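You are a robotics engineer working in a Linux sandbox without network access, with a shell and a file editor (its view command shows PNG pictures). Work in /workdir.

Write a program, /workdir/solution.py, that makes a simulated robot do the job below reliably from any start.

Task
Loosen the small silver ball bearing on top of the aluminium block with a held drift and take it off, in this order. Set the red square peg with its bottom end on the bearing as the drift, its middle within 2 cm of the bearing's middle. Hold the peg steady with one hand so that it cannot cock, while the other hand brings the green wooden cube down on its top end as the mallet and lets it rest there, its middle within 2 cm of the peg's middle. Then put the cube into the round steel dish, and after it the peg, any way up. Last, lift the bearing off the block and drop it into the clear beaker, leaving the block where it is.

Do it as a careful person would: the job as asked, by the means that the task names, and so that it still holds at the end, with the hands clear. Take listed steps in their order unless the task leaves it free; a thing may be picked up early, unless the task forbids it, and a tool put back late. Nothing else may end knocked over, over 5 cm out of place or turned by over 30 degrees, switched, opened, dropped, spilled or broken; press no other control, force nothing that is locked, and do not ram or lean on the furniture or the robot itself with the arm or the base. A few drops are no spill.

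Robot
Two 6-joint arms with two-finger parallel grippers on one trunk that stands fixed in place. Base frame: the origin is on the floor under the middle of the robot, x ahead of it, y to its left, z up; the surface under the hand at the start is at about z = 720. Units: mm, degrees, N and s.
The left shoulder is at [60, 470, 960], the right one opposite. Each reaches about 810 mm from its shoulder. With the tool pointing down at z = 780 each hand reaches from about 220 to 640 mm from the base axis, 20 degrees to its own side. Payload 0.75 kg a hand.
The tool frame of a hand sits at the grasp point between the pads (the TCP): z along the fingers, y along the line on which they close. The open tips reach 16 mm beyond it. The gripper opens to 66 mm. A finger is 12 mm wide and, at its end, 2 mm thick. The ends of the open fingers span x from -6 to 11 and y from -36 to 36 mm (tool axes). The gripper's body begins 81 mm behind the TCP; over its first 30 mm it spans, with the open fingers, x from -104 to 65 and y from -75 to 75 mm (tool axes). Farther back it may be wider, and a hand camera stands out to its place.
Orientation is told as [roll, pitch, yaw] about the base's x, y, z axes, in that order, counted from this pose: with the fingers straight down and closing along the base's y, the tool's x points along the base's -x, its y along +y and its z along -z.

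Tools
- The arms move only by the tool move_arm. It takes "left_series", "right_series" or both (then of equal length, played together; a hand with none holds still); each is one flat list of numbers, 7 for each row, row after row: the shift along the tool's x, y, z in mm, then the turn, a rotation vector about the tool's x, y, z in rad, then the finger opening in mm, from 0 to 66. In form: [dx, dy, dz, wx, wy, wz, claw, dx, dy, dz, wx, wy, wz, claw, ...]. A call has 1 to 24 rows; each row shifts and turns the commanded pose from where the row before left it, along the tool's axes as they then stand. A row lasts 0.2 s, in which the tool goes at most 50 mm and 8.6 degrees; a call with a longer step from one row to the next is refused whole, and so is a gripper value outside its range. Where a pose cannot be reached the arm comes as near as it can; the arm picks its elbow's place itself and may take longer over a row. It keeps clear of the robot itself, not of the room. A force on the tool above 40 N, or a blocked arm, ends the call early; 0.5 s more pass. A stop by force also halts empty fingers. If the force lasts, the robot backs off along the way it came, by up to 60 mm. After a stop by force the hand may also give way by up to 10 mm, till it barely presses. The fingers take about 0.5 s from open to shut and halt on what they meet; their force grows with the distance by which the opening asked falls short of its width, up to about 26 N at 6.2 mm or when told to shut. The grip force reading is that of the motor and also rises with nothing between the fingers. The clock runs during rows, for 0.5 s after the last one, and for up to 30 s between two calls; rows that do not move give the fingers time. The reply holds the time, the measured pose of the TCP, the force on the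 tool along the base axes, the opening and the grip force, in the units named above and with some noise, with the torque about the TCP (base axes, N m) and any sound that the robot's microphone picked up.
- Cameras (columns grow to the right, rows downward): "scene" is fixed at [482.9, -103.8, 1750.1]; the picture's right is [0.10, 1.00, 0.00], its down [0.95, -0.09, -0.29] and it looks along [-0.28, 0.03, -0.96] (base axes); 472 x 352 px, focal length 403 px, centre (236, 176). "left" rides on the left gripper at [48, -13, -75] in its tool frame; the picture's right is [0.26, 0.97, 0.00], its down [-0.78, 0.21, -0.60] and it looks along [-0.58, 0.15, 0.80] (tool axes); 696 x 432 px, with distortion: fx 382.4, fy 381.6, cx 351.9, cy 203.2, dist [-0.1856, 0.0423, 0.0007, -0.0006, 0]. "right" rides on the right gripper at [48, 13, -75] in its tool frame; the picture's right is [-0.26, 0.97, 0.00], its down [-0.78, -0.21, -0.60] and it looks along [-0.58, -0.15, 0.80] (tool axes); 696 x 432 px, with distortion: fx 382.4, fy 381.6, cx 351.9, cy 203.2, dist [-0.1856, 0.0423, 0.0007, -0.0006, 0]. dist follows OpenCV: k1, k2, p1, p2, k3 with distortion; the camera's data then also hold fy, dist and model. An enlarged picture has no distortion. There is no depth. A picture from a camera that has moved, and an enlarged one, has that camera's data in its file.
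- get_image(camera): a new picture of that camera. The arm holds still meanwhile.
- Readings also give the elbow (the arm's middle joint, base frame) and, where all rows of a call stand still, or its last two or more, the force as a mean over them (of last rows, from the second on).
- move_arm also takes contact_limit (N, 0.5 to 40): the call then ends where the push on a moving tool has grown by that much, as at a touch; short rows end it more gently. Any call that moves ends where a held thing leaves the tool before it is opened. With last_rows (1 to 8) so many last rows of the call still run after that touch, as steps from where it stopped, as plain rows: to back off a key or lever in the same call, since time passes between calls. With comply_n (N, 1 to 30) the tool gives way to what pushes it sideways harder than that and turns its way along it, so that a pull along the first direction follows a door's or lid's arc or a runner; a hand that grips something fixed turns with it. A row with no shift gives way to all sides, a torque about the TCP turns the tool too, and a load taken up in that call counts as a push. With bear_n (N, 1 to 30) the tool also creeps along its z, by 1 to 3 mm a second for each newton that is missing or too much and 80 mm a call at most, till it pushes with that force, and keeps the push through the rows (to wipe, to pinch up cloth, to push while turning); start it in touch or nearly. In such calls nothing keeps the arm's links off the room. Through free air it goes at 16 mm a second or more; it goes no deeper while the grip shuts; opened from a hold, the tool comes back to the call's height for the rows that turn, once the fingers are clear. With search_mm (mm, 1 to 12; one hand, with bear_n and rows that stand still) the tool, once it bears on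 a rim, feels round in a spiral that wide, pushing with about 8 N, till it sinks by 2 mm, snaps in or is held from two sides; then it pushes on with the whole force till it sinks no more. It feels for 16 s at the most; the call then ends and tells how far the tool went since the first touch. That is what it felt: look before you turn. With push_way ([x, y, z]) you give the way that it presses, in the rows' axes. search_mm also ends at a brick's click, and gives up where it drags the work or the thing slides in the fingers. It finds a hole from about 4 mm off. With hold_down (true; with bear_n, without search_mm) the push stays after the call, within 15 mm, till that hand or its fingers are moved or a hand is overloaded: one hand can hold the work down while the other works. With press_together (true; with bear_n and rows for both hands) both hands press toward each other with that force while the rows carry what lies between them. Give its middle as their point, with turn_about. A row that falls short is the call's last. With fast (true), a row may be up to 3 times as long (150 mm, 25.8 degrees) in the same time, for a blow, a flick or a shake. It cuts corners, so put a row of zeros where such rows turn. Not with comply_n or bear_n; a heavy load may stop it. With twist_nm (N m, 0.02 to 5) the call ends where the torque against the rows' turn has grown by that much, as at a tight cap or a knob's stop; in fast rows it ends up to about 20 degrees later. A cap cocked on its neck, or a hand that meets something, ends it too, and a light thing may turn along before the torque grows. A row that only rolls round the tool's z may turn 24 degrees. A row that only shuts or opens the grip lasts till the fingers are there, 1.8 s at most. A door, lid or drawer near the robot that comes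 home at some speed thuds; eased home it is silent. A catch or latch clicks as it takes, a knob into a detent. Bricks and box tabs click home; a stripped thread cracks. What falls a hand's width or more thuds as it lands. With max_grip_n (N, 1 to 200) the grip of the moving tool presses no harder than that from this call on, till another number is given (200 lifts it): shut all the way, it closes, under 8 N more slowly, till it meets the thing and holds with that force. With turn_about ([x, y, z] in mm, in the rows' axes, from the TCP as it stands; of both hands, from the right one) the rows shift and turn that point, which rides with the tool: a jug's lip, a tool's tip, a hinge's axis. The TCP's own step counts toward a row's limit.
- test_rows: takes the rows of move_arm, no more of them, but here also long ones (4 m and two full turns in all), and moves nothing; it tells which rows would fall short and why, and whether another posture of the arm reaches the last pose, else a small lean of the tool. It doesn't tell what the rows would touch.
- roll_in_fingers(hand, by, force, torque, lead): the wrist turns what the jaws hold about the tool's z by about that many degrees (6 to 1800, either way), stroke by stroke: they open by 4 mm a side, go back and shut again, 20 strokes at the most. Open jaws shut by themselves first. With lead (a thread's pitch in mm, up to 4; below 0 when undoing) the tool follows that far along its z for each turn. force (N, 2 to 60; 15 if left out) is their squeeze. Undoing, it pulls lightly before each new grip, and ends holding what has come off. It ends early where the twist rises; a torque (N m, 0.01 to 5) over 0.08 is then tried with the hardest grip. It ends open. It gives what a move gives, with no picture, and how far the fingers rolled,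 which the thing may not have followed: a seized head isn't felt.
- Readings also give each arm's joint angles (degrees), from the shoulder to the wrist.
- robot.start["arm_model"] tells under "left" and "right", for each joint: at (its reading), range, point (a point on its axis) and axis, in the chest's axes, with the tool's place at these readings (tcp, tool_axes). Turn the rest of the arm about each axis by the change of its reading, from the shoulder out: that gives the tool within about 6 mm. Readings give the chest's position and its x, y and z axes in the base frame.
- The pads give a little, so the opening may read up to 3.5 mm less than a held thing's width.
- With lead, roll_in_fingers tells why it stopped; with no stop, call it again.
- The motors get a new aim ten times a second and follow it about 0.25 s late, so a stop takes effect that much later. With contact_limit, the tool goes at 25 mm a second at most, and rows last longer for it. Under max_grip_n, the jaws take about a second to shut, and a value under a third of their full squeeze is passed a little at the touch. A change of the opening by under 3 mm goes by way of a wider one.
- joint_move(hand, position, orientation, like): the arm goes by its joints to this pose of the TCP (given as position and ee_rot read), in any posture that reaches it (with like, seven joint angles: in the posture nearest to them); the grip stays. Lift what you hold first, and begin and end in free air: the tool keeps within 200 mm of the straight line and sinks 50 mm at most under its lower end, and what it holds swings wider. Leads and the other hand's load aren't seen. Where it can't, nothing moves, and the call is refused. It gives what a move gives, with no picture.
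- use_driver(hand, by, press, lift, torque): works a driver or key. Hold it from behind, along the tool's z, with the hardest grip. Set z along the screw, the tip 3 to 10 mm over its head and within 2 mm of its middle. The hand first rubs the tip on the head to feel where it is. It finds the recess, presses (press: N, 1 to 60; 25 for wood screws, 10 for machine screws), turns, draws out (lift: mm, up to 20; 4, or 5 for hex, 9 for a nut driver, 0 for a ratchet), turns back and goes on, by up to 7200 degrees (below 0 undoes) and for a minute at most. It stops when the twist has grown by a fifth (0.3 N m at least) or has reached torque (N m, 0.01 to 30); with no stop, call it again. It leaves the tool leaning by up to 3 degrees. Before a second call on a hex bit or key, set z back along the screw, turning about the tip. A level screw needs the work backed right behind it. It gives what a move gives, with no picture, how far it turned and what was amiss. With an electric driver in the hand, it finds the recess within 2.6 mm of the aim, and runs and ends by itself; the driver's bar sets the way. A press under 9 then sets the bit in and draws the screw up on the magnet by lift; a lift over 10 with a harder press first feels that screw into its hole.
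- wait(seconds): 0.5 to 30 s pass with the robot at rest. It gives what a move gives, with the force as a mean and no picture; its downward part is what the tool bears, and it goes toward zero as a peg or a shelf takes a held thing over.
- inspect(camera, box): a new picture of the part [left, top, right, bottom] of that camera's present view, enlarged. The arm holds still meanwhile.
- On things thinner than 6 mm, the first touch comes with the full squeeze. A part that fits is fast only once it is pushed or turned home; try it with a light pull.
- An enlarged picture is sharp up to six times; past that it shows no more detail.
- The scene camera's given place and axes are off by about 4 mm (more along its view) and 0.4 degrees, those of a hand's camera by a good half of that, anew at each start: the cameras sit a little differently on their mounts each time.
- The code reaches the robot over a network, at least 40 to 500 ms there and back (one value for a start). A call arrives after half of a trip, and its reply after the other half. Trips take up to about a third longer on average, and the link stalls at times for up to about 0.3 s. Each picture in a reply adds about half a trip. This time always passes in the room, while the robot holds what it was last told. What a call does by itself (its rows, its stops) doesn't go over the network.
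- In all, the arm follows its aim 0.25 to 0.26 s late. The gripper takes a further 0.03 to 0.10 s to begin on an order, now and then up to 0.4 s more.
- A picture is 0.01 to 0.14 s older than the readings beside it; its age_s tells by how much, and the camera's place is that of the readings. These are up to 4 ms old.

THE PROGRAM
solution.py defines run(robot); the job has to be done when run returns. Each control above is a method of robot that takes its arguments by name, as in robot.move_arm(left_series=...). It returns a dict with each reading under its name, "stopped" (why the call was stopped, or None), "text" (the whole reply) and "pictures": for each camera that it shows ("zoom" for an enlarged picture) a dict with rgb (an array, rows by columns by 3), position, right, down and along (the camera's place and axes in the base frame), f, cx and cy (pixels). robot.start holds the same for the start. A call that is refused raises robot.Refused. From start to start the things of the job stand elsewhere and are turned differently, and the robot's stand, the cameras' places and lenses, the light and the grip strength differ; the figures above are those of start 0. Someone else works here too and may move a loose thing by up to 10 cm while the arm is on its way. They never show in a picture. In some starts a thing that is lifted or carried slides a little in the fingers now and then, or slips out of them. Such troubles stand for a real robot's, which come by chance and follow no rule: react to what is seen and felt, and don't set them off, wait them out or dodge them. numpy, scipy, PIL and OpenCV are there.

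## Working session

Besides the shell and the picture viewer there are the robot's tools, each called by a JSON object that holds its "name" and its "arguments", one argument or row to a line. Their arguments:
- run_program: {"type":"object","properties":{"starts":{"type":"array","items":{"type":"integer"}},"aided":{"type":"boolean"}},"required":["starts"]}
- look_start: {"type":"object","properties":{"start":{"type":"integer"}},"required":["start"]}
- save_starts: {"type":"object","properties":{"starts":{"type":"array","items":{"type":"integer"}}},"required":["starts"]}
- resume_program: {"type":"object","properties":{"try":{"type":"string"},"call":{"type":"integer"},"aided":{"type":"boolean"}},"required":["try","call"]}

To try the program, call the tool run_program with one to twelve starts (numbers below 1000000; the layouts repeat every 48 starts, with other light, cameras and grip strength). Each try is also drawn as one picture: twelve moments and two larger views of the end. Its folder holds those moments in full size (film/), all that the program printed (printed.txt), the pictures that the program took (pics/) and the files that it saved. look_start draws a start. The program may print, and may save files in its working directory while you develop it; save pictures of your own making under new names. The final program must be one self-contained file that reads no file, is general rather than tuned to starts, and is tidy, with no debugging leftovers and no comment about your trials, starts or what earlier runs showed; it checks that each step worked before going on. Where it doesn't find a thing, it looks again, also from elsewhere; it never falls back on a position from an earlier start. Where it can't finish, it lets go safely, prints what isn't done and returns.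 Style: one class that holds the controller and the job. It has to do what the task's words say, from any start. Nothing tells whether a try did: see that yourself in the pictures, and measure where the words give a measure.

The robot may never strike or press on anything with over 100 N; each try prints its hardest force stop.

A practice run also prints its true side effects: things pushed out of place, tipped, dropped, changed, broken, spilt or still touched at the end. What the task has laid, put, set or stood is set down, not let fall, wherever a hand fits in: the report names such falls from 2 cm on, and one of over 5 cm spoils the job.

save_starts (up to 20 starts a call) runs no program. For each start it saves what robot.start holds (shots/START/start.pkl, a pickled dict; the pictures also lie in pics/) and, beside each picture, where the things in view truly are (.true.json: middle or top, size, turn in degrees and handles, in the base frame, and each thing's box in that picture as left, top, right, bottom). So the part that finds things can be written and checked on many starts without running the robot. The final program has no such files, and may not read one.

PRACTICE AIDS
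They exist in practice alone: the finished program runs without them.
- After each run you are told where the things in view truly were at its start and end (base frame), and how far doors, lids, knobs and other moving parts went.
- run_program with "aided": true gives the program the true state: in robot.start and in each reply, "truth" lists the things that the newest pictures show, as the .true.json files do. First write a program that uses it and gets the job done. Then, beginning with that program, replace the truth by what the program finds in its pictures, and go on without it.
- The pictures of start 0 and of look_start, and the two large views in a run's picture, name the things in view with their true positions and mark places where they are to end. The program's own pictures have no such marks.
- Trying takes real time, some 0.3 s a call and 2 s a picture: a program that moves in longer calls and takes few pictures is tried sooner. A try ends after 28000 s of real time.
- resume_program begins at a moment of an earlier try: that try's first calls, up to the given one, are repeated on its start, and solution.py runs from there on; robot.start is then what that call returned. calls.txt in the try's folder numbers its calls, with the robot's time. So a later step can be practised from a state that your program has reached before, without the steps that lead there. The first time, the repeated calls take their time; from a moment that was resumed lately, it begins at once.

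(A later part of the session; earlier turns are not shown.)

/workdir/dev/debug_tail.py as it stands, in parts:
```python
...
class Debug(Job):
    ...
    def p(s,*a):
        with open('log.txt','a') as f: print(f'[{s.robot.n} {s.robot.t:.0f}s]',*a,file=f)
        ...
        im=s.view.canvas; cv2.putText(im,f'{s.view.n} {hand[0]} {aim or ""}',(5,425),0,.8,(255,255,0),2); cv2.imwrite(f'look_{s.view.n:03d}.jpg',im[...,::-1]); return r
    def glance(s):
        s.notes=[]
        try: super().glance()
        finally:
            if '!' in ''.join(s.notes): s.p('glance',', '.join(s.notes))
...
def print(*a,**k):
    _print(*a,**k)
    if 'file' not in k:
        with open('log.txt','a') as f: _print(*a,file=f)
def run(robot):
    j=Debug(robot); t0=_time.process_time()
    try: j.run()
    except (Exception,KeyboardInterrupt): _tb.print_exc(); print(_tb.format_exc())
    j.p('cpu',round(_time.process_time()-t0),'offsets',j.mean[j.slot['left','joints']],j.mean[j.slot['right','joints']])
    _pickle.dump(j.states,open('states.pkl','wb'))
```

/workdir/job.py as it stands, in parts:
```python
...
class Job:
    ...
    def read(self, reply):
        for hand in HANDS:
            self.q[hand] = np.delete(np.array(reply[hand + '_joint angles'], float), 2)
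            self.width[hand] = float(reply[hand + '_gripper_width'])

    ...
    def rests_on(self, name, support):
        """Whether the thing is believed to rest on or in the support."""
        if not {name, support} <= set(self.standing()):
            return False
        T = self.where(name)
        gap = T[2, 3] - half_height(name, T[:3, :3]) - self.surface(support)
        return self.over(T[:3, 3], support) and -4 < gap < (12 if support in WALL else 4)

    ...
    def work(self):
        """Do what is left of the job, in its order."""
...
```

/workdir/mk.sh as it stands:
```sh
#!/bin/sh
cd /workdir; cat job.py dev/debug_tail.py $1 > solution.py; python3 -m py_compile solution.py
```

{"name": "run_program", "arguments": {
  "starts": [209,210,211,212,213,214,215,216,217,218,219,220],
  "aided": true
}}

```text
start 209: the program ran to its end; ended at 313 s after 162 calls; force stops 0; side effects: none; picture: runs/021_start209/film.png
truly, at the start (base frame, mm): square peg middle [385.0, 41.0, 757.0], turned 140.0 degrees; ball bearing middle [470.0, -50.0, 769.0], turned -90.0 degrees; wooden cube middle [508.0, -263.0, 740.0], turned 17.0 degrees; steel parts dish middle [292.0, -213.0, 741.0], turned -102.0 degrees; lab beaker middle [368.0, 159.0, 767.0], turned 7.0 degrees; aluminium block middle [470.0, -50.0, 743.0], turned -90.0 degrees
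truly, at the end (base frame, mm): square peg middle [315.0, -225.0, 771.0], turned -120.0 degrees; ball bearing middle [470.0, -51.0, 769.0], turned -90.0 degrees; wooden cube middle [271.0, -200.0, 754.0], turned 61.0 degrees; steel parts dish middle [292.0, -213.0, 741.0], turned -102.0 degrees; lab beaker middle [368.0, 159.0, 767.0], turned 7.0 degrees; log book middle [508.0, 810.0, 1060.0], turned -88.0 degrees; computer tower middle [510.0, 812.0, 888.0], turned -90.0 degrees; video lead middle [666.0, 457.0, 755.0]
Traceback (most recent call last):
  File "solution.py", line 1704, in run
    try: j.run()
         ~~~~~^^
  File "solution.py", line 1609, in run
    self.work()
    ~~~~~~~~~^^
  File "solution.py", line 1571, in work
    self.transfer('bearing', 'beaker')
    ~~~~~~~~~~~~~^^^^^^^^^^^^^^^^^^^^^
  File "solution.py", line 1491, in transfer
    hand = self.pick(name, target)
  File "solution.py", line 1431, in pick
    choice = self.choose_grasp(name, target, hands) or self.choose_grasp(name, 'table', hands)
             ~~~~~~~~~~~~~~~~~^^^^^^^^^^^^^^^^^^^^^
  File "solution.py", line 1157, in choose_grasp
    tools, costs = self.rate_grasps(hand, name, T)
                   ~~~~~~~~~~~~~~~~^^^^^^^^^^^^^^^
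  File "solution.py", line 1073, in rate_grasps
    load, touch = (name, None) if steady else None, self.touchable(name)
                                                    ~~~~~~~~~~~~~~^^^^^^
  File "solution.py", line 1045, in touchable
    return (name, 'table') + ('block',) * (name == 'bearing' and self.rests_on(name, 'block'))
                             ~~~~~~~~~~~^~~~~~~~~~~~~~~~~~~~~~~~~~~~~~~~~~~~~~~~~~~~~~~~~~~~~~
TypeError: can't multiply sequence by non-int of type 'numpy.bool'
Traceback (most recent call last):
  File "solution.py", line 1704, in run
    try: j.run()
         ~~~~~^^
  File "solution.py", line 1609, in run
    self.work()
    ~~~~~~~~~^^
  File "solution.py", line 1571, in work
    self.transfer('bearing', 'beaker')
    ~~~~~~~~~~~~~^^^^^^^^^^^^^^^^^^^^^
  File "solution.py", line 1491, in transfer
    hand = self.pick(name, target)
  File "solution.py", line 1431, in pick
    choice = self.choose_grasp(name, target, hands) or self.choose_grasp(name, 'table', hands)
             ~~~~~~~~~~~~~~~~~^^^^^^^^^^^^^^^^^^^^^
  File "solution.py", line 1157, in choose_grasp
    tools, costs = self.rate_grasps(hand, name, T)
                   ~~~~~~~~~~~~~~~~^^^^^^^^^^^^^^^
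  File "solution.py", line 1073, in rate_grasps
    load, touch = (name, None) if steady else None, self.touchable(name)
                                                    ~~~~~~~~~~~~~~^^^^^^
  File "solution.py", line 1045, in touchable
    return (name, 'table') + ('block',) * (name == 'bearing' and self.rests_on(name, 'block'))
                             ~~~~~~~~~~~^~~~~~~~~~~~~~~~~~~~~~~~~~~~~~~~~~~~~~~~~~~~~~~~~~~~~~
TypeError: can't multiply sequence by non-int of type 'numpy.bool'

start 210: the program ran to its end; ended at 356 s after 181 calls; force stops 0; side effects: none; picture: runs/021_start210/film.png
truly, at the start (base frame, mm): square peg middle [568.0, 122.0, 757.0], turned -109.0 degrees; ball bearing middle [470.0, -50.0, 769.0], turned -90.0 degrees; wooden cube middle [533.0, -204.0, 740.0], turned 105.0 degrees; steel parts dish middle [330.0, -150.0, 741.0], turned 80.0 degrees; lab beaker middle [342.0, 158.0, 767.0], turned -16.0 degrees; aluminium block middle [470.0, -50.0, 743.0], turned -90.0 degrees
truly, at the end (base frame, mm): square peg middle [308.0, -137.0, 771.0], turned 151.0 degrees; ball bearing middle [469.0, -50.0, 769.0], turned -90.0 degrees; wooden cube middle [351.0, -162.0, 754.0], turned 60.0 degrees; steel parts dish middle [330.0, -150.0, 741.0], turned 80.0 degrees; lab beaker middle [342.0, 158.0, 767.0], turned -16.0 degrees; log book middle [508.0, 810.0, 1060.0], turned -88.0 degrees; computer tower middle [510.0, 812.0, 888.0], turned -90.0 degrees; video lead middle [666.0, 457.0, 755.0]
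Setback: the cube has been moved.
Traceback (most recent call last):
  File "solution.py", line 1704, in run
    try: j.run()
         ~~~~~^^
  File "solution.py", line 1609, in run
    self.work()
    ~~~~~~~~~^^
  File "solution.py", line 1571, in work
    self.transfer('bearing', 'beaker')
    ~~~~~~~~~~~~~^^^^^^^^^^^^^^^^^^^^^
  File "solution.py", line 1491, in transfer
    hand = self.pick(name, target)
  File "solution.py", line 1431, in pick
    choice = self.choose_grasp(name, target, hands) or self.choose_grasp(name, 'table', hands)
             ~~~~~~~~~~~~~~~~~^^^^^^^^^^^^^^^^^^^^^
  File "solution.py", line 1157, in choose_grasp
    tools, costs = self.rate_grasps(hand, name, T)
                   ~~~~~~~~~~~~~~~~^^^^^^^^^^^^^^^
  File "solution.py", line 1073, in rate_grasps
    load, touch = (name, None) if steady else None, self.touchable(name)
                                                    ~~~~~~~~~~~~~~^^^^^^
  File "solution.py", line 1045, in touchable
    return (name, 'table') + ('block',) * (name == 'bearing' and self.rests_on(name, 'block'))
                             ~~~~~~~~~~~^~~~~~~~~~~~~~~~~~~~~~~~~~~~~~~~~~~~~~~~~~~~~~~~~~~~~~
TypeError: can't multiply sequence by non-int of type 'numpy.bool'
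Traceback (most recent call last):
  File "solution.py", line 1704, in run
    try: j.run()
         ~~~~~^^
  File "solution.py", line 1609, in run
    self.work()
    ~~~~~~~~~^^
  File "solution.py", line 1571, in work
    self.transfer('bearing', 'beaker')
    ~~~~~~~~~~~~~^^^^^^^^^^^^^^^^^^^^^
  File "solution.py", line 1491, in transfer
    hand = self.pick(name, target)
  File "solution.py", line 1431, in pick
    choice = self.choose_grasp(name, target, hands) or self.choose_grasp(name, 'table', hands)
             ~~~~~~~~~~~~~~~~~^^^^^^^^^^^^^^^^^^^^^
  File "solution.py", line 1157, in choose_grasp
    tools, costs = self.rate_grasps(hand, name, T)
                   ~~~~~~~~~~~~~~~~^^^^^^^^^^^^^^^
  File "solution.py", line 1073, in rate_grasps
    load, touch = (name, None) if steady else None, self.touchable(name)
                                                    ~~~~~~~~~~~~~~^^^^^^
  File "solution.py", line 1045, in touchable
    return (name, 'table') + ('block',) * (name == 'bearing' and self.rests_on(name, 'block'))
                             ~~~~~~~~~~~^~~~~~~~~~~~~~~~~~~~~~~~~~~~~~~~~~~~~~~~~~~~~~~~~~~~~~
TypeError: can't multiply sequence by non-int of type 'numpy.bool'

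start 211: the program ran to its end; ended at 326 s after 154 calls; force stops 0; side effects: none; picture: runs/021_start211/film.png
truly, at the start (base frame, mm): square peg middle [474.0, 14.0, 757.0], turned 106.0 degrees; ball bearing middle [420.0, -100.0, 769.0], turned -90.0 degrees; wooden cube middle [418.0, -362.0, 740.0], turned 119.0 degrees; steel parts dish middle [329.0, -225.0, 741.0], turned -91.0 degrees; lab beaker middle [268.0, -61.0, 767.0], turned -77.0 degrees; aluminium block middle [420.0, -100.0, 743.0], turned -90.0 degrees
truly, at the end (base frame, mm): square peg middle [317.0, -203.0, 771.0], turned 120.0 degrees; ball bearing middle [420.0, -100.0, 769.0], turned -90.0 degrees; wooden cube middle [342.0, -246.0, 754.0], turned 120.0 degrees; steel parts dish middle [329.0, -225.0, 741.0], turned -91.0 degrees; lab beaker middle [268.0, -61.0, 767.0], turned -77.0 degrees; log book middle [458.0, 760.0, 1060.0], turned -88.0 degrees; computer tower middle [460.0, 762.0, 888.0], turned -90.0 degrees; video lead middle [616.0, 408.0, 755.0]
Traceback (most recent call last):
  File "solution.py", line 1704, in run
    try: j.run()
         ~~~~~^^
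  File "solution.py", line 1609, in run
    self.work()
    ~~~~~~~~~^^
  File "solution.py", line 1571, in work
    self.transfer('bearing', 'beaker')
    ~~~~~~~~~~~~~^^^^^^^^^^^^^^^^^^^^^
  File "solution.py", line 1491, in transfer
    hand = self.pick(name, target)
  File "solution.py", line 1431, in pick
    choice = self.choose_grasp(name, target, hands) or self.choose_grasp(name, 'table', hands)
             ~~~~~~~~~~~~~~~~~^^^^^^^^^^^^^^^^^^^^^
  File "solution.py", line 1157, in choose_grasp
    tools, costs = self.rate_grasps(hand, name, T)
                   ~~~~~~~~~~~~~~~~^^^^^^^^^^^^^^^
  File "solution.py", line 1073, in rate_grasps
    load, touch = (name, None) if steady else None, self.touchable(name)
                                                    ~~~~~~~~~~~~~~^^^^^^
  File "solution.py", line 1045, in touchable
    return (name, 'table') + ('block',) * (name == 'bearing' and self.rests_on(name, 'block'))
                             ~~~~~~~~~~~^~~~~~~~~~~~~~~~~~~~~~~~~~~~~~~~~~~~~~~~~~~~~~~~~~~~~~
TypeError: can't multiply sequence by non-int of type 'numpy.bool'
Traceback (most recent call last):
  File "solution.py", line 1704, in run
    try: j.run()
         ~~~~~^^
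  File "solution.py", line 1609, in run
    self.work()
    ~~~~~~~~~^^
  File "solution.py", line 1571, in work
    self.transfer('bearing', 'beaker')
    ~~~~~~~~~~~~~^^^^^^^^^^^^^^^^^^^^^
  File "solution.py", line 1491, in transfer
    hand = self.pick(name, target)
  File "solution.py", line 1431, in pick
    choice = self.choose_grasp(name, target, hands) or self.choose_grasp(name, 'table', hands)
             ~~~~~~~~~~~~~~~~~^^^^^^^^^^^^^^^^^^^^^
  File "solution.py", line 1157, in choose_grasp
    tools, costs = self.rate_grasps(hand, name, T)
                   ~~~~~~~~~~~~~~~~^^^^^^^^^^^^^^^
  File "solution.py", line 1073, in rate_grasps
    load, touch = (name, None) if steady else None, self.touchable(name)
                                                    ~~~~~~~~~~~~~~^^^^^^
  File "solution.py", line 1045, in touchable
    return (name, 'table') + ('block',) * (name == 'bearing' and self.rests_on(name, 'block'))
                             ~~~~~~~~~~~^~~~~~~~~~~~~~~~~~~~~~~~~~~~~~~~~~~~~~~~~~~~~~~~~~~~~~
TypeError: can't multiply sequence by non-int of type 'numpy.bool'

start 212: the program ran to its end; ended at 361 s after 178 calls; force stops 0; side effects: none; picture: runs/021_start212/film.png
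truly, at the start (base frame, mm): square peg middle [549.0, 251.0, 757.0], turned 152.0 degrees; ball bearing middle [470.0, 0.0, 769.0], turned -90.0 degrees; wooden cube middle [467.0, -219.0, 740.0], turned -29.0 degrees; steel parts dish middle [304.0, -139.0, 741.0], turned 4.0 degrees; lab beaker middle [279.0, 71.0, 767.0], turned -137.0 degrees; aluminium block middle [470.0, 0.0, 743.0], turned -90.0 degrees
truly, at the end (base frame, mm): square peg middle [318.0, -161.0, 771.0], turned -60.0 degrees; ball bearing middle [470.0, -1.0, 769.0], turned -90.0 degrees; wooden cube middle [293.0, -116.0, 754.0], turned 120.0 degrees; steel parts dish middle [304.0, -139.0, 741.0], turned 4.0 degrees; lab beaker middle [279.0, 71.0, 767.0], turned -137.0 degrees; log book middle [508.0, 860.0, 1060.0], turned -88.0 degrees; video lead middle [666.0, 507.0, 755.0]
Traceback (most recent call last):
  File "solution.py", line 1704, in run
    try: j.run()
         ~~~~~^^
  File "solution.py", line 1609, in run
    self.work()
    ~~~~~~~~~^^
  File "solution.py", line 1571, in work
    self.transfer('bearing', 'beaker')
    ~~~~~~~~~~~~~^^^^^^^^^^^^^^^^^^^^^
  File "solution.py", line 1491, in transfer
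    hand = self.pick(name, target)
  File "solution.py", line 1431, in pick
    choice = self.choose_grasp(name, target, hands) or self.choose_grasp(name, 'table', hands)
             ~~~~~~~~~~~~~~~~~^^^^^^^^^^^^^^^^^^^^^
  File "solution.py", line 1157, in choose_grasp
    tools, costs = self.rate_grasps(hand, name, T)
                   ~~~~~~~~~~~~~~~~^^^^^^^^^^^^^^^
  File "solution.py", line 1073, in rate_grasps
    load, touch = (name, None) if steady else None, self.touchable(name)
                                                    ~~~~~~~~~~~~~~^^^^^^
  File "solution.py", line 1045, in touchable
    return (name, 'table') + ('block',) * (name == 'bearing' and self.rests_on(name, 'block'))
                             ~~~~~~~~~~~^~~~~~~~~~~~~~~~~~~~~~~~~~~~~~~~~~~~~~~~~~~~~~~~~~~~~~
TypeError: can't multiply sequence by non-int of type 'numpy.bool'
Traceback (most recent call last):
  File "solution.py", line 1704, in run
    try: j.run()
         ~~~~~^^
  File "solution.py", line 1609, in run
    self.work()
    ~~~~~~~~~^^
  File "solution.py", line 1571, in work
    self.transfer('bearing', 'beaker')
    ~~~~~~~~~~~~~^^^^^^^^^^^^^^^^^^^^^
  File "solution.py", line 1491, in transfer
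    hand = self.pick(name, target)
  File "solution.py", line 1431, in pick
    choice = self.choose_grasp(name, target, hands) or self.choose_grasp(name, 'table', hands)
             ~~~~~~~~~~~~~~~~~^^^^^^^^^^^^^^^^^^^^^
  File "solution.py", line 1157, in choose_grasp
    tools, costs = self.rate_grasps(hand, name, T)
                   ~~~~~~~~~~~~~~~~^^^^^^^^^^^^^^^
  File "solution.py", line 1073, in rate_grasps
    load, touch = (name, None) if steady else None, self.touchable(name)
                                                    ~~~~~~~~~~~~~~^^^^^^
  File "solution.py", line 1045, in touchable
    return (name, 'table') + ('block',) * (name == 'bearing' and self.rests_on(name, 'block'))
                             ~~~~~~~~~~~^~~~~~~~~~~~~~~~~~~~~~~~~~~~~~~~~~~~~~~~~~~~~~~~~~~~~~
TypeError: can't multiply sequence by non-int of type 'numpy.bool'

start 213: the program ran to its end; ended at 308 s after 160 calls; force stops 0; side effects: none; picture: runs/021_start213/film.png
truly, at the start (base frame, mm): square peg middle [596.0, 75.0, 757.0], turned 101.0 degrees; ball bearing middle [470.0, -50.0, 769.0], turned -90.0 degrees; wooden cube middle [483.0, -171.0, 740.0], turned 143.0 degrees; steel parts dish middle [316.0, -286.0, 741.0], turned 94.0 degrees; lab beaker middle [410.0, 224.0, 767.0], turned 180.0 degrees; aluminium block middle [470.0, -50.0, 743.0], turned -90.0 degrees
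truly, at the end (base frame, mm): square peg middle [328.0, -308.0, 771.0], turned 119.0 degrees; ball bearing middle [470.0, -50.0, 769.0], turned -90.0 degrees; wooden cube middle [305.0, -265.0, 754.0], turned -151.0 degrees; steel parts dish middle [316.0, -286.0, 741.0], turned 94.0 degrees; lab beaker middle [410.0, 224.0, 767.0], turned 180.0 degrees; log book middle [508.0, 810.0, 1060.0], turned -88.0 degrees; computer tower middle [510.0, 812.0, 888.0], turned -90.0 degrees; video lead middle [666.0, 457.0, 755.0]
Traceback (most recent call last):
  File "solution.py", line 1704, in run
    try: j.run()
         ~~~~~^^
  File "solution.py", line 1609, in run
    self.work()
    ~~~~~~~~~^^
  File "solution.py", line 1571, in work
    self.transfer('bearing', 'beaker')
    ~~~~~~~~~~~~~^^^^^^^^^^^^^^^^^^^^^
  File "solution.py", line 1491, in transfer
    hand = self.pick(name, target)
  File "solution.py", line 1431, in pick
    choice = self.choose_grasp(name, target, hands) or self.choose_grasp(name, 'table', hands)
             ~~~~~~~~~~~~~~~~~^^^^^^^^^^^^^^^^^^^^^
  File "solution.py", line 1157, in choose_grasp
    tools, costs = self.rate_grasps(hand, name, T)
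                   ~~~~~~~~~~~~~~~~^^^^^^^^^^^^^^^
  File "solution.py", line 1073, in rate_grasps
    load, touch = (name, None) if steady else None, self.touchable(name)
                                                    ~~~~~~~~~~~~~~^^^^^^
  File "solution.py", line 1045, in touchable
    return (name, 'table') + ('block',) * (name == 'bearing' and self.rests_on(name, 'block'))
                             ~~~~~~~~~~~^~~~~~~~~~~~~~~~~~~~~~~~~~~~~~~~~~~~~~~~~~~~~~~~~~~~~~
TypeError: can't multiply sequence by non-int of type 'numpy.bool'
Traceback (most recent call last):
  File "solution.py", line 1704, in run
    try: j.run()
         ~~~~~^^
  File "solution.py", line 1609, in run
    self.work()
    ~~~~~~~~~^^
  File "solution.py", line 1571, in work
    self.transfer('bearing', 'beaker')
    ~~~~~~~~~~~~~^^^^^^^^^^^^^^^^^^^^^
  File "solution.py", line 1491, in transfer
    hand = self.pick(name, target)
  File "solution.py", line 1431, in pick
    choice = self.choose_grasp(name, target, hands) or self.choose_grasp(name, 'table', hands)
             ~~~~~~~~~~~~~~~~~^^^^^^^^^^^^^^^^^^^^^
  File "solution.py", line 1157, in choose_grasp
    tools, costs = self.rate_grasps(hand, name, T)
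                   ~~~~~~~~~~~~~~~~^^^^^^^^^^^^^^^
  File "solution.py", line 1073, in rate_grasps
    load, touch = (name, None) if steady else None, self.touchable(name)
                                                    ~~~~~~~~~~~~~~^^^^^^
  File "solution.py", line 1045, in touchable
    return (name, 'table') + ('block',) * (name == 'bearing' and self.rests_on(name, 'block'))
                             ~~~~~~~~~~~^~~~~~~~~~~~~~~~~~~~~~~~~~~~~~~~~~~~~~~~~~~~~~~~~~~~~~
TypeError: can't multiply sequence by non-int of type 'numpy.bool'

start 214: the program ran to its end; ended at 307 s after 171 calls; force stops 0; side effects: none; picture: runs/021_start214/film.png
truly, at the start (base frame, mm): square peg middle [404.0, 127.0, 757.0], turned 116.0 degrees; ball bearing middle [420.0, -50.0, 769.0], turned -90.0 degrees; wooden cube middle [452.0, -279.0, 740.0], turned -31.0 degrees; steel parts dish middle [270.0, -334.0, 741.0], turned -38.0 degrees; lab beaker middle [312.0, 100.0, 767.0], turned 105.0 degrees; aluminium block middle [420.0, -50.0, 743.0], turned -90.0 degrees
truly, at the end (base frame, mm): square peg middle [250.0, -321.0, 771.0], turned -120.0 degrees; ball bearing middle [420.0, -50.0, 769.0], turned -90.0 degrees; wooden cube middle [292.0, -346.0, 754.0], turned 60.0 degrees; steel parts dish middle [270.0, -334.0, 741.0], turned -38.0 degrees; lab beaker middle [312.0, 100.0, 767.0], turned 105.0 degrees; log book middle [458.0, 810.0, 1060.0], turned -88.0 degrees; video lead middle [616.0, 457.0, 755.0]; computer tower middle [460.0, 812.0, 888.0], turned -90.0 degrees
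Traceback (most recent call last):
  File "solution.py", line 1704, in run
    try: j.run()
         ~~~~~^^
  File "solution.py", line 1609, in run
    self.work()
    ~~~~~~~~~^^
  File "solution.py", line 1571, in work
    self.transfer('bearing', 'beaker')
    ~~~~~~~~~~~~~^^^^^^^^^^^^^^^^^^^^^
  File "solution.py", line 1491, in transfer
    hand = self.pick(name, target)
  File "solution.py", line 1431, in pick
    choice = self.choose_grasp(name, target, hands) or self.choose_grasp(name, 'table', hands)
             ~~~~~~~~~~~~~~~~~^^^^^^^^^^^^^^^^^^^^^
  File "solution.py", line 1157, in choose_grasp
    tools, costs = self.rate_grasps(hand, name, T)
                   ~~~~~~~~~~~~~~~~^^^^^^^^^^^^^^^
  File "solution.py", line 1073, in rate_grasps
    load, touch = (name, None) if steady else None, self.touchable(name)
                                                    ~~~~~~~~~~~~~~^^^^^^
  File "solution.py", line 1045, in touchable
    return (name, 'table') + ('block',) * (name == 'bearing' and self.rests_on(name, 'block'))
                             ~~~~~~~~~~~^~~~~~~~~~~~~~~~~~~~~~~~~~~~~~~~~~~~~~~~~~~~~~~~~~~~~~
TypeError: can't multiply sequence by non-int of type 'numpy.bool'
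Traceback (most recent call last):
  File "solution.py", line 1704, in run
    try: j.run()
         ~~~~~^^
  File "solution.py", line 1609, in run
    self.work()
    ~~~~~~~~~^^
  File "solution.py", line 1571, in work
    self.transfer('bearing', 'beaker')
    ~~~~~~~~~~~~~^^^^^^^^^^^^^^^^^^^^^
  File "solution.py", line 1491, in transfer
    hand = self.pick(name, target)
  File "solution.py", line 1431, in pick
    choice = self.choose_grasp(name, target, hands) or self.choose_grasp(name, 'table', hands)
             ~~~~~~~~~~~~~~~~~^^^^^^^^^^^^^^^^^^^^^
  File "solution.py", line 1157, in choose_grasp
    tools, costs = self.rate_grasps(hand, name, T)
                   ~~~~~~~~~~~~~~~~^^^^^^^^^^^^^^^
  File "solution.py", line 1073, in rate_grasps
    load, touch = (name, None) if steady else None, self.touchable(name)
                                                    ~~~~~~~~~~~~~~^^^^^^
  File "solution.py", line 1045, in touchable
    return (name, 'table') + ('block',) * (name == 'bearing' and self.rests_on(name, 'block'))
                             ~~~~~~~~~~~^~~~~~~~~~~~~~~~~~~~~~~~~~~~~~~~~~~~~~~~~~~~~~~~~~~~~~
TypeError: can't multiply sequence by non-int of type 'numpy.bool'

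start 215: the program ran to its end; ended at 355 s after 163 calls; force stops 0; side effects: none; picture: runs/021_start215/film.png
truly, at the start (base frame, mm): square peg middle [323.0, -30.0, 757.0], turned 44.0 degrees; ball bearing middle [370.0, -100.0, 769.0], turned -90.0 degrees; wooden cube middle [498.0, -216.0, 740.0], turned -64.0 degrees; steel parts dish middle [278.0, -241.0, 741.0], turned 12.0 degrees; lab beaker middle [252.0, 149.0, 767.0], turned -122.0 degrees; aluminium block middle [370.0, -100.0, 743.0], turned -90.0 degrees; keyboard middle [650.0, 140.0, 733.0], turned -87.0 degrees
truly, at the end (base frame, mm): square peg middle [256.0, -229.0, 771.0], turned 60.0 degrees; ball bearing middle [370.0, -100.0, 769.0], turned -90.0 degrees; wooden cube middle [299.0, -253.0, 754.0], turned 59.0 degrees; steel parts dish middle [278.0, -241.0, 741.0], turned 12.0 degrees; lab beaker middle [252.0, 149.0, 767.0], turned -122.0 degrees; log book middle [408.0, 760.0, 1060.0], turned -88.0 degrees; computer tower middle [410.0, 762.0, 888.0], turned -90.0 degrees; video lead middle [566.0, 407.0, 755.0]
Traceback (most recent call last):
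  File "solution.py", line 1704, in run
    try: j.run()
         ~~~~~^^
  File "solution.py", line 1609, in run
    self.work()
    ~~~~~~~~~^^
  File "solution.py", line 1571, in work
    self.transfer('bearing', 'beaker')
    ~~~~~~~~~~~~~^^^^^^^^^^^^^^^^^^^^^
  File "solution.py", line 1491, in transfer
    hand = self.pick(name, target)
  File "solution.py", line 1431, in pick
    choice = self.choose_grasp(name, target, hands) or self.choose_grasp(name, 'table', hands)
             ~~~~~~~~~~~~~~~~~^^^^^^^^^^^^^^^^^^^^^
  File "solution.py", line 1157, in choose_grasp
    tools, costs = self.rate_grasps(hand, name, T)
                   ~~~~~~~~~~~~~~~~^^^^^^^^^^^^^^^
  File "solution.py", line 1073, in rate_grasps
    load, touch = (name, None) if steady else None, self.touchable(name)
                                                    ~~~~~~~~~~~~~~^^^^^^
  File "solution.py", line 1045, in touchable
    return (name, 'table') + ('block',) * (name == 'bearing' and self.rests_on(name, 'block'))
                             ~~~~~~~~~~~^~~~~~~~~~~~~~~~~~~~~~~~~~~~~~~~~~~~~~~~~~~~~~~~~~~~~~
TypeError: can't multiply sequence by non-int of type 'numpy.bool'
Traceback (most recent call last):
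  File "solution.py", line 1704, in run
    try: j.run()
         ~~~~~^^
  File "solution.py", line 1609, in run
    self.work()
    ~~~~~~~~~^^
  File "solution.py", line 1571, in work
    self.transfer('bearing', 'beaker')
    ~~~~~~~~~~~~~^^^^^^^^^^^^^^^^^^^^^
  File "solution.py", line 1491, in transfer
    hand = self.pick(name, target)
  File "solution.py", line 1431, in pick
    choice = self.choose_grasp(name, target, hands) or self.choose_grasp(name, 'table', hands)
             ~~~~~~~~~~~~~~~~~^^^^^^^^^^^^^^^^^^^^^
  File "solution.py", line 1157, in choose_grasp
    tools, costs = self.rate_grasps(hand, name, T)
                   ~~~~~~~~~~~~~~~~^^^^^^^^^^^^^^^
  File "solution.py", line 1073, in rate_grasps
    load, touch = (name, None) if steady else None, self.touchable(name)
                                                    ~~~~~~~~~~~~~~^^^^^^
  File "solution.py", line 1045, in touchable
    return (name, 'table') + ('block',) * (name == 'bearing' and self.rests_on(name, 'block'))
                             ~~~~~~~~~~~^~~~~~~~~~~~~~~~~~~~~~~~~~~~~~~~~~~~~~~~~~~~~~~~~~~~~~
TypeError: can't multiply sequence by non-int of type 'numpy.bool'

start 216: the program ran to its end; ended at 345 s after 157 calls; force stops 0; side effects: none; picture: runs/021_start216/film.png
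truly, at the start (base frame, mm): square peg middle [460.0, 97.0, 757.0], turned -83.0 degrees; ball bearing middle [420.0, -50.0, 769.0], turned -90.0 degrees; wooden cube middle [524.0, -292.0, 740.0], turned -180.0 degrees; steel parts dish middle [346.0, -194.0, 741.0], turned -82.0 degrees; lab beaker middle [267.0, 110.0, 767.0], turned -95.0 degrees; aluminium block middle [420.0, -50.0, 743.0], turned -90.0 degrees
truly, at the end (base frame, mm): square peg middle [333.0, -171.0, 771.0], turned -60.0 degrees; ball bearing middle [420.0, -50.0, 769.0], turned -90.0 degrees; wooden cube middle [360.0, -214.0, 754.0], turned -150.0 degrees; steel parts dish middle [346.0, -194.0, 741.0], turned -82.0 degrees; lab beaker middle [267.0, 110.0, 767.0], turned -95.0 degrees; log book middle [458.0, 810.0, 1060.0], turned -88.0 degrees; video lead middle [616.0, 458.0, 755.0]; computer tower middle [460.0, 812.0, 888.0], turned -90.0 degrees
Traceback (most recent call last):
  File "solution.py", line 1704, in run
    try: j.run()
         ~~~~~^^
  File "solution.py", line 1609, in run
    self.work()
    ~~~~~~~~~^^
  File "solution.py", line 1571, in work
    self.transfer('bearing', 'beaker')
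    ~~~~~~~~~~~~~^^^^^^^^^^^^^^^^^^^^^
  File "solution.py", line 1491, in transfer
    hand = self.pick(name, target)
  File "solution.py", line 1431, in pick
    choice = self.choose_grasp(name, target, hands) or self.choose_grasp(name, 'table', hands)
             ~~~~~~~~~~~~~~~~~^^^^^^^^^^^^^^^^^^^^^
  File "solution.py", line 1157, in choose_grasp
    tools, costs = self.rate_grasps(hand, name, T)
                   ~~~~~~~~~~~~~~~~^^^^^^^^^^^^^^^
  File "solution.py", line 1073, in rate_grasps
    load, touch = (name, None) if steady else None, self.touchable(name)
                                                    ~~~~~~~~~~~~~~^^^^^^
  File "solution.py", line 1045, in touchable
    return (name, 'table') + ('block',) * (name == 'bearing' and self.rests_on(name, 'block'))
                             ~~~~~~~~~~~^~~~~~~~~~~~~~~~~~~~~~~~~~~~~~~~~~~~~~~~~~~~~~~~~~~~~~
TypeError: can't multiply sequence by non-int of type 'numpy.bool'
Traceback (most recent call last):
  File "solution.py", line 1704, in run
    try: j.run()
         ~~~~~^^
  File "solution.py", line 1609, in run
    self.work()
    ~~~~~~~~~^^
  File "solution.py", line 1571, in work
    self.transfer('bearing', 'beaker')
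    ~~~~~~~~~~~~~^^^^^^^^^^^^^^^^^^^^^
  File "solution.py", line 1491, in transfer
    hand = self.pick(name, target)
  File "solution.py", line 1431, in pick
    choice = self.choose_grasp(name, target, hands) or self.choose_grasp(name, 'table', hands)
             ~~~~~~~~~~~~~~~~~^^^^^^^^^^^^^^^^^^^^^
  File "solution.py", line 1157, in choose_grasp
    tools, costs = self.rate_grasps(hand, name, T)
                   ~~~~~~~~~~~~~~~~^^^^^^^^^^^^^^^
  File "solution.py", line 1073, in rate_grasps
    load, touch = (name, None) if steady else None, self.touchable(name)
                                                    ~~~~~~~~~~~~~~^^^^^^
  File "solution.py", line 1045, in touchable
    return (name, 'table') + ('block',) * (name == 'bearing' and self.rests_on(name, 'block'))
                             ~~~~~~~~~~~^~~~~~~~~~~~~~~~~~~~~~~~~~~~~~~~~~~~~~~~~~~~~~~~~~~~~~
TypeError: can't multiply sequence by non-int of type 'numpy.bool'

start 217: the program ran to its end; ended at 354 s after 150 calls; force stops 0; side effects: none; picture: runs/021_start217/film.png
truly, at the start (base frame, mm): square peg middle [321.0, 18.0, 757.0], turned 100.0 degrees; ball bearing middle [420.0, -50.0, 769.0], turned -90.0 degrees; wooden cube middle [501.0, -342.0, 740.0], turned -169.0 degrees; steel parts dish middle [303.0, -142.0, 741.0], turned -85.0 degrees; lab beaker middle [236.0, 191.0, 767.0], turned -177.0 degrees; aluminium block middle [420.0, -50.0, 743.0], turned -90.0 degrees
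truly, at the end (base frame, mm): square peg middle [290.0, -117.0, 771.0], turned 120.0 degrees; ball bearing middle [421.0, -50.0, 769.0], turned -90.0 degrees; wooden cube middle [317.0, -161.0, 754.0], turned -150.0 degrees; steel parts dish middle [303.0, -142.0, 741.0], turned -85.0 degrees; lab beaker middle [236.0, 191.0, 767.0], turned -177.0 degrees; log book middle [458.0, 810.0, 1060.0], turned -88.0 degrees; video lead middle [616.0, 457.0, 755.0]; computer tower middle [460.0, 812.0, 888.0], turned -90.0 degrees
Traceback (most recent call last):
  File "solution.py", line 1704, in run
    try: j.run()
         ~~~~~^^
  File "solution.py", line 1609, in run
    self.work()
    ~~~~~~~~~^^
  File "solution.py", line 1571, in work
    self.transfer('bearing', 'beaker')
    ~~~~~~~~~~~~~^^^^^^^^^^^^^^^^^^^^^
  File "solution.py", line 1491, in transfer
    hand = self.pick(name, target)
  File "solution.py", line 1431, in pick
    choice = self.choose_grasp(name, target, hands) or self.choose_grasp(name, 'table', hands)
             ~~~~~~~~~~~~~~~~~^^^^^^^^^^^^^^^^^^^^^
  File "solution.py", line 1157, in choose_grasp
    tools, costs = self.rate_grasps(hand, name, T)
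                   ~~~~~~~~~~~~~~~~^^^^^^^^^^^^^^^
  File "solution.py", line 1073, in rate_grasps
    load, touch = (name, None) if steady else None, self.touchable(name)
                                                    ~~~~~~~~~~~~~~^^^^^^
  File "solution.py", line 1045, in touchable
    return (name, 'table') + ('block',) * (name == 'bearing' and self.rests_on(name, 'block'))
                             ~~~~~~~~~~~^~~~~~~~~~~~~~~~~~~~~~~~~~~~~~~~~~~~~~~~~~~~~~~~~~~~~~
TypeError: can't multiply sequence by non-int of type 'numpy.bool'
Traceback (most recent call last):
  File "solution.py", line 1704, in run
    try: j.run()
         ~~~~~^^
  File "solution.py", line 1609, in run
    self.work()
    ~~~~~~~~~^^
  File "solution.py", line 1571, in work
    self.transfer('bearing', 'beaker')
    ~~~~~~~~~~~~~^^^^^^^^^^^^^^^^^^^^^
  File "solution.py", line 1491, in transfer
    hand = self.pick(name, target)
  File "solution.py", line 1431, in pick
    choice = self.choose_grasp(name, target, hands) or self.choose_grasp(name, 'table', hands)
             ~~~~~~~~~~~~~~~~~^^^^^^^^^^^^^^^^^^^^^
  File "solution.py", line 1157, in choose_grasp
    tools, costs = self.rate_grasps(hand, name, T)
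                   ~~~~~~~~~~~~~~~~^^^^^^^^^^^^^^^
  File "solution.py", line 1073, in rate_grasps
    load, touch = (name, None) if steady else None, self.touchable(name)
                                                    ~~~~~~~~~~~~~~^^^^^^
  File "solution.py", line 1045, in touchable
    return (name, 'table') + ('block',) * (name == 'bearing' and self.rests_on(name, 'block'))
                             ~~~~~~~~~~~^~~~~~~~~~~~~~~~~~~~~~~~~~~~~~~~~~~~~~~~~~~~~~~~~~~~~~
TypeError: can't multiply sequence by non-int of type 'numpy.bool'

start 218: the program ran to its end; ended at 344 s after 170 calls; force stops 0; side effects: none; picture: runs/021_start218/film.png
truly, at the start (base frame, mm): square peg middle [497.0, 205.0, 757.0], turned -98.0 degrees; ball bearing middle [470.0, -50.0, 769.0], turned -90.0 degrees; wooden cube middle [509.0, -308.0, 740.0], turned 82.0 degrees; steel parts dish middle [362.0, -255.0, 741.0], turned -103.0 degrees; lab beaker middle [426.0, 106.0, 767.0], turned 74.0 degrees; aluminium block middle [470.0, -50.0, 743.0], turned -90.0 degrees
truly, at the end (base frame, mm): square peg middle [375.0, -278.0, 771.0], turned 30.0 degrees; ball bearing middle [469.0, -49.0, 769.0], turned -90.0 degrees; wooden cube middle [350.0, -235.0, 754.0], turned 119.0 degrees; steel parts dish middle [362.0, -255.0, 741.0], turned -103.0 degrees; lab beaker middle [426.0, 106.0, 767.0], turned 74.0 degrees; log book middle [508.0, 810.0, 1060.0], turned -88.0 degrees; computer tower middle [510.0, 812.0, 888.0], turned -90.0 degrees; video lead middle [666.0, 457.0, 755.0]
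_linalg.det(a, signature=signature)
Setback: SVD did not converge.
Traceback (most recent call last):
  File "solution.py", line 1704, in run
    try: j.run()
         ~~~~~^^
  File "solution.py", line 1609, in run
    self.work()
    ~~~~~~~~~^^
  File "solution.py", line 1571, in work
    self.transfer('bearing', 'beaker')
    ~~~~~~~~~~~~~^^^^^^^^^^^^^^^^^^^^^
  File "solution.py", line 1491, in transfer
    hand = self.pick(name, target)
  File "solution.py", line 1431, in pick
    choice = self.choose_grasp(name, target, hands) or self.choose_grasp(name, 'table', hands)
             ~~~~~~~~~~~~~~~~~^^^^^^^^^^^^^^^^^^^^^
  File "solution.py", line 1157, in choose_grasp
    tools, costs = self.rate_grasps(hand, name, T)
                   ~~~~~~~~~~~~~~~~^^^^^^^^^^^^^^^
  File "solution.py", line 1073, in rate_grasps
    load, touch = (name, None) if steady else None, self.touchable(name)
                                                    ~~~~~~~~~~~~~~^^^^^^
  File "solution.py", line 1045, in touchable
    return (name, 'table') + ('block',) * (name == 'bearing' and self.rests_on(name, 'block'))
                             ~~~~~~~~~~~^~~~~~~~~~~~~~~~~~~~~~~~~~~~~~~~~~~~~~~~~~~~~~~~~~~~~~
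TypeError: can't multiply sequence by non-int of type 'numpy.bool'
Traceback (most recent call last):
  File "solution.py", line 1704, in run
    try: j.run()
         ~~~~~^^
  File "solution.py", line 1609, in run
    self.work()
    ~~~~~~~~~^^
  File "solution.py", line 1571, in work
    self.transfer('bearing', 'beaker')
    ~~~~~~~~~~~~~^^^^^^^^^^^^^^^^^^^^^
  File "solution.py", line 1491, in transfer
    hand = self.pick(name, target)
  File "solution.py", line 1431, in pick
    choice = self.choose_grasp(name, target, hands) or self.choose_grasp(name, 'table', hands)
             ~~~~~~~~~~~~~~~~~^^^^^^^^^^^^^^^^^^^^^
  File "solution.py", line 1157, in choose_grasp
    tools, costs = self.rate_grasps(hand, name, T)
                   ~~~~~~~~~~~~~~~~^^^^^^^^^^^^^^^
  File "solution.py", line 1073, in rate_grasps
    load, touch = (name, None) if steady else None, self.touchable(name)
                                                    ~~~~~~~~~~~~~~^^^^^^
  File "solution.py", line 1045, in touchable
    return (name, 'table') + ('block',) * (name == 'bearing' and self.rests_on(name, 'block'))
                             ~~~~~~~~~~~^~~~~~~~~~~~~~~~~~~~~~~~~~~~~~~~~~~~~~~~~~~~~~~~~~~~~~
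TypeError: can't multiply sequence by non-int of type 'numpy.bool'

start 219: the program ran to its end; ended at 308 s after 159 calls; force stops 0; side effects: none; picture: runs/021_start219/film.png
truly, at the start (base frame, mm): square peg middle [548.0, 49.0, 757.0], turned -133.0 degrees; ball bearing middle [420.0, -100.0, 769.0], turned -90.0 degrees; wooden cube middle [459.0, -356.0, 740.0], turned -135.0 degrees; steel parts dish middle [312.0, -237.0, 741.0], turned -11.0 degrees; lab beaker middle [330.0, 49.0, 767.0], turned -133.0 degrees; aluminium block middle [420.0, -100.0, 743.0], turned -90.0 degrees
truly, at the end (base frame, mm): square peg middle [289.0, -222.0, 771.0], turned -120.0 degrees; ball bearing middle [420.0, -100.0, 769.0], turned -90.0 degrees; wooden cube middle [333.0, -248.0, 754.0], turned -30.0 degrees; steel parts dish middle [312.0, -237.0, 741.0], turned -11.0 degrees; lab beaker middle [330.0, 49.0, 767.0], turned -133.0 degrees; log book middle [458.0, 760.0, 1060.0], turned -88.0 degrees; computer tower middle [460.0, 762.0, 888.0], turned -90.0 degrees; video lead middle [616.0, 408.0, 755.0]
Traceback (most recent call last):
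  File "solution.py", line 1704, in run
    try: j.run()
         ~~~~~^^
  File "solution.py", line 1609, in run
    self.work()
    ~~~~~~~~~^^
  File "solution.py", line 1571, in work
    self.transfer('bearing', 'beaker')
    ~~~~~~~~~~~~~^^^^^^^^^^^^^^^^^^^^^
  File "solution.py", line 1491, in transfer
    hand = self.pick(name, target)
  File "solution.py", line 1431, in pick
    choice = self.choose_grasp(name, target, hands) or self.choose_grasp(name, 'table', hands)
             ~~~~~~~~~~~~~~~~~^^^^^^^^^^^^^^^^^^^^^
  File "solution.py", line 1157, in choose_grasp
    tools, costs = self.rate_grasps(hand, name, T)
                   ~~~~~~~~~~~~~~~~^^^^^^^^^^^^^^^
  File "solution.py", line 1073, in rate_grasps
    load, touch = (name, None) if steady else None, self.touchable(name)
                                                    ~~~~~~~~~~~~~~^^^^^^
  File "solution.py", line 1045, in touchable
    return (name, 'table') + ('block',) * (name == 'bearing' and self.rests_on(name, 'block'))
                             ~~~~~~~~~~~^~~~~~~~~~~~~~~~~~~~~~~~~~~~~~~~~~~~~~~~~~~~~~~~~~~~~~
TypeError: can't multiply sequence by non-int of type 'numpy.bool'
Traceback (most recent call last):
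  File "solution.py", line 1704, in run
    try: j.run()
         ~~~~~^^
  File "solution.py", line 1609, in run
    self.work()
    ~~~~~~~~~^^
  File "solution.py", line 1571, in work
    self.transfer('bearing', 'beaker')
    ~~~~~~~~~~~~~^^^^^^^^^^^^^^^^^^^^^
  File "solution.py", line 1491, in transfer
    hand = self.pick(name, target)
  File "solution.py", line 1431, in pick
    choice = self.choose_grasp(name, target, hands) or self.choose_grasp(name, 'table', hands)
             ~~~~~~~~~~~~~~~~~^^^^^^^^^^^^^^^^^^^^^
  File "solution.py", line 1157, in choose_grasp
    tools, costs = self.rate_grasps(hand, name, T)
                   ~~~~~~~~~~~~~~~~^^^^^^^^^^^^^^^
  File "solution.py", line 1073, in rate_grasps
    load, touch = (name, None) if steady else None, self.touchable(name)
                                                    ~~~~~~~~~~~~~~^^^^^^
  File "solution.py", line 1045, in touchable
    return (name, 'table') + ('block',) * (name == 'bearing' and self.rests_on(name, 'block'))
                             ~~~~~~~~~~~^~~~~~~~~~~~~~~~~~~~~~~~~~~~~~~~~~~~~~~~~~~~~~~~~~~~~~
TypeError: can't multiply sequence by non-int of type 'numpy.bool'

start 220: the program ran to its end; ended at 344 s after 183 calls; force stops 0; side effects: none; picture: runs/021_start220/film.png
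truly, at the start (base frame, mm): square peg middle [468.0, 187.0, 757.0], turned 141.0 degrees; ball bearing middle [420.0, -50.0, 769.0], turned -90.0 degrees; wooden cube middle [450.0, -317.0, 740.0], turned -134.0 degrees; steel parts dish middle [312.0, -238.0, 741.0], turned 103.0 degrees; lab beaker middle [331.0, 196.0, 767.0], turned 48.0 degrees; aluminium block middle [420.0, -50.0, 743.0], turned -90.0 degrees; keyboard middle [700.0, 190.0, 733.0], turned -87.0 degrees; video lead middle [616.0, 457.0, 755.0]
truly, at the end (base frame, mm): square peg middle [301.0, -214.0, 771.0], turned -150.0 degrees; ball bearing middle [421.0, -51.0, 769.0], turned -90.0 degrees; wooden cube middle [326.0, -257.0, 754.0], turned -150.0 degrees; steel parts dish middle [312.0, -238.0, 741.0], turned 103.0 degrees; lab beaker middle [331.0, 196.0, 767.0], turned 48.0 degrees; log book middle [458.0, 810.0, 1060.0], turned -88.0 degrees; video lead middle [616.0, 457.0, 755.0]; computer tower middle [460.0, 812.0, 888.0], turned -90.0 degrees
Setback: the right camera does not see the cube in its place.
Traceback (most recent call last):
  File "solution.py", line 1704, in run
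    try: j.run()
         ~~~~~^^
  File "solution.py", line 1609, in run
    self.work()
    ~~~~~~~~~^^
  File "solution.py", line 1571, in work
    self.transfer('bearing', 'beaker')
    ~~~~~~~~~~~~~^^^^^^^^^^^^^^^^^^^^^
  File "solution.py", line 1491, in transfer
    hand = self.pick(name, target)
  File "solution.py", line 1431, in pick
    choice = self.choose_grasp(name, target, hands) or self.choose_grasp(name, 'table', hands)
             ~~~~~~~~~~~~~~~~~^^^^^^^^^^^^^^^^^^^^^
  File "solution.py", line 1157, in choose_grasp
    tools, costs = self.rate_grasps(hand, name, T)
                   ~~~~~~~~~~~~~~~~^^^^^^^^^^^^^^^
  File "solution.py", line 1073, in rate_grasps
    load, touch = (name, None) if steady else None, self.touchable(name)
                                                    ~~~~~~~~~~~~~~^^^^^^
  File "solution.py", line 1045, in touchable
    return (name, 'table') + ('block',) * (name == 'bearing' and self.rests_on(name, 'block'))
                             ~~~~~~~~~~~^~~~~~~~~~~~~~~~~~~~~~~~~~~~~~~~~~~~~~~~~~~~~~~~~~~~~~
TypeError: can't multiply sequence by non-int of type 'numpy.bool'
Traceback (most recent call last):
  File "solution.py", line 1704, in run
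    try: j.run()
         ~~~~~^^
  File "solution.py", line 1609, in run
    self.work()
    ~~~~~~~~~^^
  File "solution.py", line 1571, in work
    self.transfer('bearing', 'beaker')
    ~~~~~~~~~~~~~^^^^^^^^^^^^^^^^^^^^^
  File "solution.py", line 1491, in transfer
    hand = self.pick(name, target)
  File "solution.py", line 1431, in pick
    choice = self.choose_grasp(name, target, hands) or self.choose_grasp(name, 'table', hands)
             ~~~~~~~~~~~~~~~~~^^^^^^^^^^^^^^^^^^^^^
  File "solution.py", line 1157, in choose_grasp
    tools, costs = self.rate_grasps(hand, name, T)
                   ~~~~~~~~~~~~~~~~^^^^^^^^^^^^^^^
  File "solution.py", line 1073, in rate_grasps
    load, touch = (name, None) if steady else None, self.touchable(name)
                                                    ~~~~~~~~~~~~~~^^^^^^
  File "solution.py", line 1045, in touchable
    return (name, 'table') + ('block',) * (name == 'bearing' and self.rests_on(name, 'block'))
                             ~~~~~~~~~~~^~~~~~~~~~~~~~~~~~~~~~~~~~~~~~~~~~~~~~~~~~~~~~~~~~~~~~
TypeError: can't multiply sequence by non-int of type 'numpy.bool'
```

```bash
cd /workdir && python3 - <<'E'
s=open('job.py').read()
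a="""        return (name, 'table') + ('block',) * (name == 'bearing' and self.rests_on(name, 'block'))
"""
b="""        on_block = name == 'bearing' and self.rests_on(name, 'block')
        return (name, 'table', 'block') if on_block else (name, 'table')
"""
assert a in s
open('job.py','w').write(s.replace(a,b))
t=open('dev/debug_tail.py').read()
t=t.replace("except (Exception,KeyboardInterrupt): _tb.print_exc(); print(_tb.format_exc())","except (Exception,KeyboardInterrupt) as e: j.p(_tb.format_exc()); print('CRASH',repr(e)[:150])")
t=t.replace("    def glance(s):","""    def work(s):
        try: super().work()
        except (ValueError,LookupError): s.p(_tb.format_exc()); raise
    def glance(s):""")
open('dev/debug_tail.py','w').write(t)
E
head -c 1500 runs/021_start218/printed.txt; echo; grep -B8 -A6 "SVD" runs/021_start218/log.txt | cut -c1-180; echo; grep -B5 -A5 "Setback" runs/021_start220/log.txt | cut -c1-180
```

```text
numpy/linalg/_linalg.py:2431: RuntimeWarning: invalid value encountered in det
  r = _umath_linalg.det(a, signature=signature)
Setback: SVD did not converge.
Traceback (most recent call last):
  File "solution.py", line 1704, in run
    try: j.run()
         ~~~~~^^
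  File "solution.py", line 1609, in run
    self.work()
    ~~~~~~~~~^^
  File "solution.py", line 1571, in work
    self.transfer('bearing', 'beaker')
    ~~~~~~~~~~~~~^^^^^^^^^^^^^^^^^^^^^
  File "solution.py", line 1491, in transfer
    hand = self.pick(name, target)
  File "solution.py", line 1431, in pick
    choice = self.choose_grasp(name, target, hands) or self.choose_grasp(name, 'table', hands)
             ~~~~~~~~~~~~~~~~~^^^^^^^^^^^^^^^^^^^^^
  File "solution.py", line 1157, in choose_grasp
    tools, costs = self.rate_grasps(hand, name, T)
                   ~~~~~~~~~~~~~~~~^^^^^^^^^^^^^^^
  File "solution.py", line 1073, in rate_grasps
    load, touch = (name, None) if steady else None, self.touchable(name)
                                                    ~~~~~~~~~~~~~~^^^^^^
  File "solution.py", line 1045, in touchable
    return (name, 'table') + ('block',) * (name == 'bearing' and self.rests_on(name, 'block'))
                             ~~~~~~~~~~~^~~~~~~~~~~~~~~~~~~~~~~~~~~~~~~~~~~~~~~~~~~~~~~~~~~~~~
TypeError: can't multiply sequence by non-int of type 'numpy.bool'
Traceback (most recent call las
Setback: SVD did not converge.
[7 22s] find scene dish [ 359.5 -259.4  741. ] [0.83]
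[9 22s] find scene beaker [423.1 104.  767.5] [0.89]
[15 22s] find scene cube [ 506.2 -308.5  740. ] [0.74, 0, 0, 0, 0]
[17 22s] find scene peg [494.  203.3 757.5] [0.78]
[19 22s] find scene block [468.3 -50.6 743. ] [0.75]
[20 22s] find scene bearing [468.4 -50.4 769.5] [0.79]

[68 117s] glance cube! 0.00/0, cube! 0.00/0, peg 0.85/1, dish 0.52/4, bloc 0.80/5
[69 117s] look r cube | fing 0.95/0, cube! 0.00/0, cube! 0.14/34 |  pe[ 3 -4  0] be[ 2 -3  1] cu[ 0 54  0] 
[79 124s] find scene cube False [0, 0, 0, 0, 0, 0]
[79 124s] glance cube! 0.00/0, cube! 0.00/0, peg 0.85/1, dish 0.54/4, bloc 0.79/6
[80 124s] look r cube | fing 0.93/0, cube! 0.00/1, cube! 0.22/35 |  pe[ 3 -4  0] be[ 2 -3  1] cu[ 0 54  0] 
Setback: the right camera does not see the cube in its place.
[87 135s] find scene cube [ 454.1 -379.1  740. ] [0, 0.88]
[91 135s] look l  | peg 0.77/0 |  pe[ 3 -4  0] be[ 2 -3  1] cu[ 2 -3  0] 
[92 135s] look r  | fing 0.90/0, cube 0.88/1, peg 0.86/2, dish! 0.58/1, bloc! 0.59/4 |  pe[ 2 -4  0] be[ 1 -3  1] cu[ 1 -3  0] 
[92 135s] GRASP right cube [ 452.9 -378.6  747.4] tilt 10 q [   9.   35.  104.   13.   46. -135.]
[95 148s] look r cube | fing 0.95/0, cube 0.88/1, dish! 0.53/0 |  pe[ 3 -4  0] be[ 2 -3  1] cu[ 3 -3  0] 
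```

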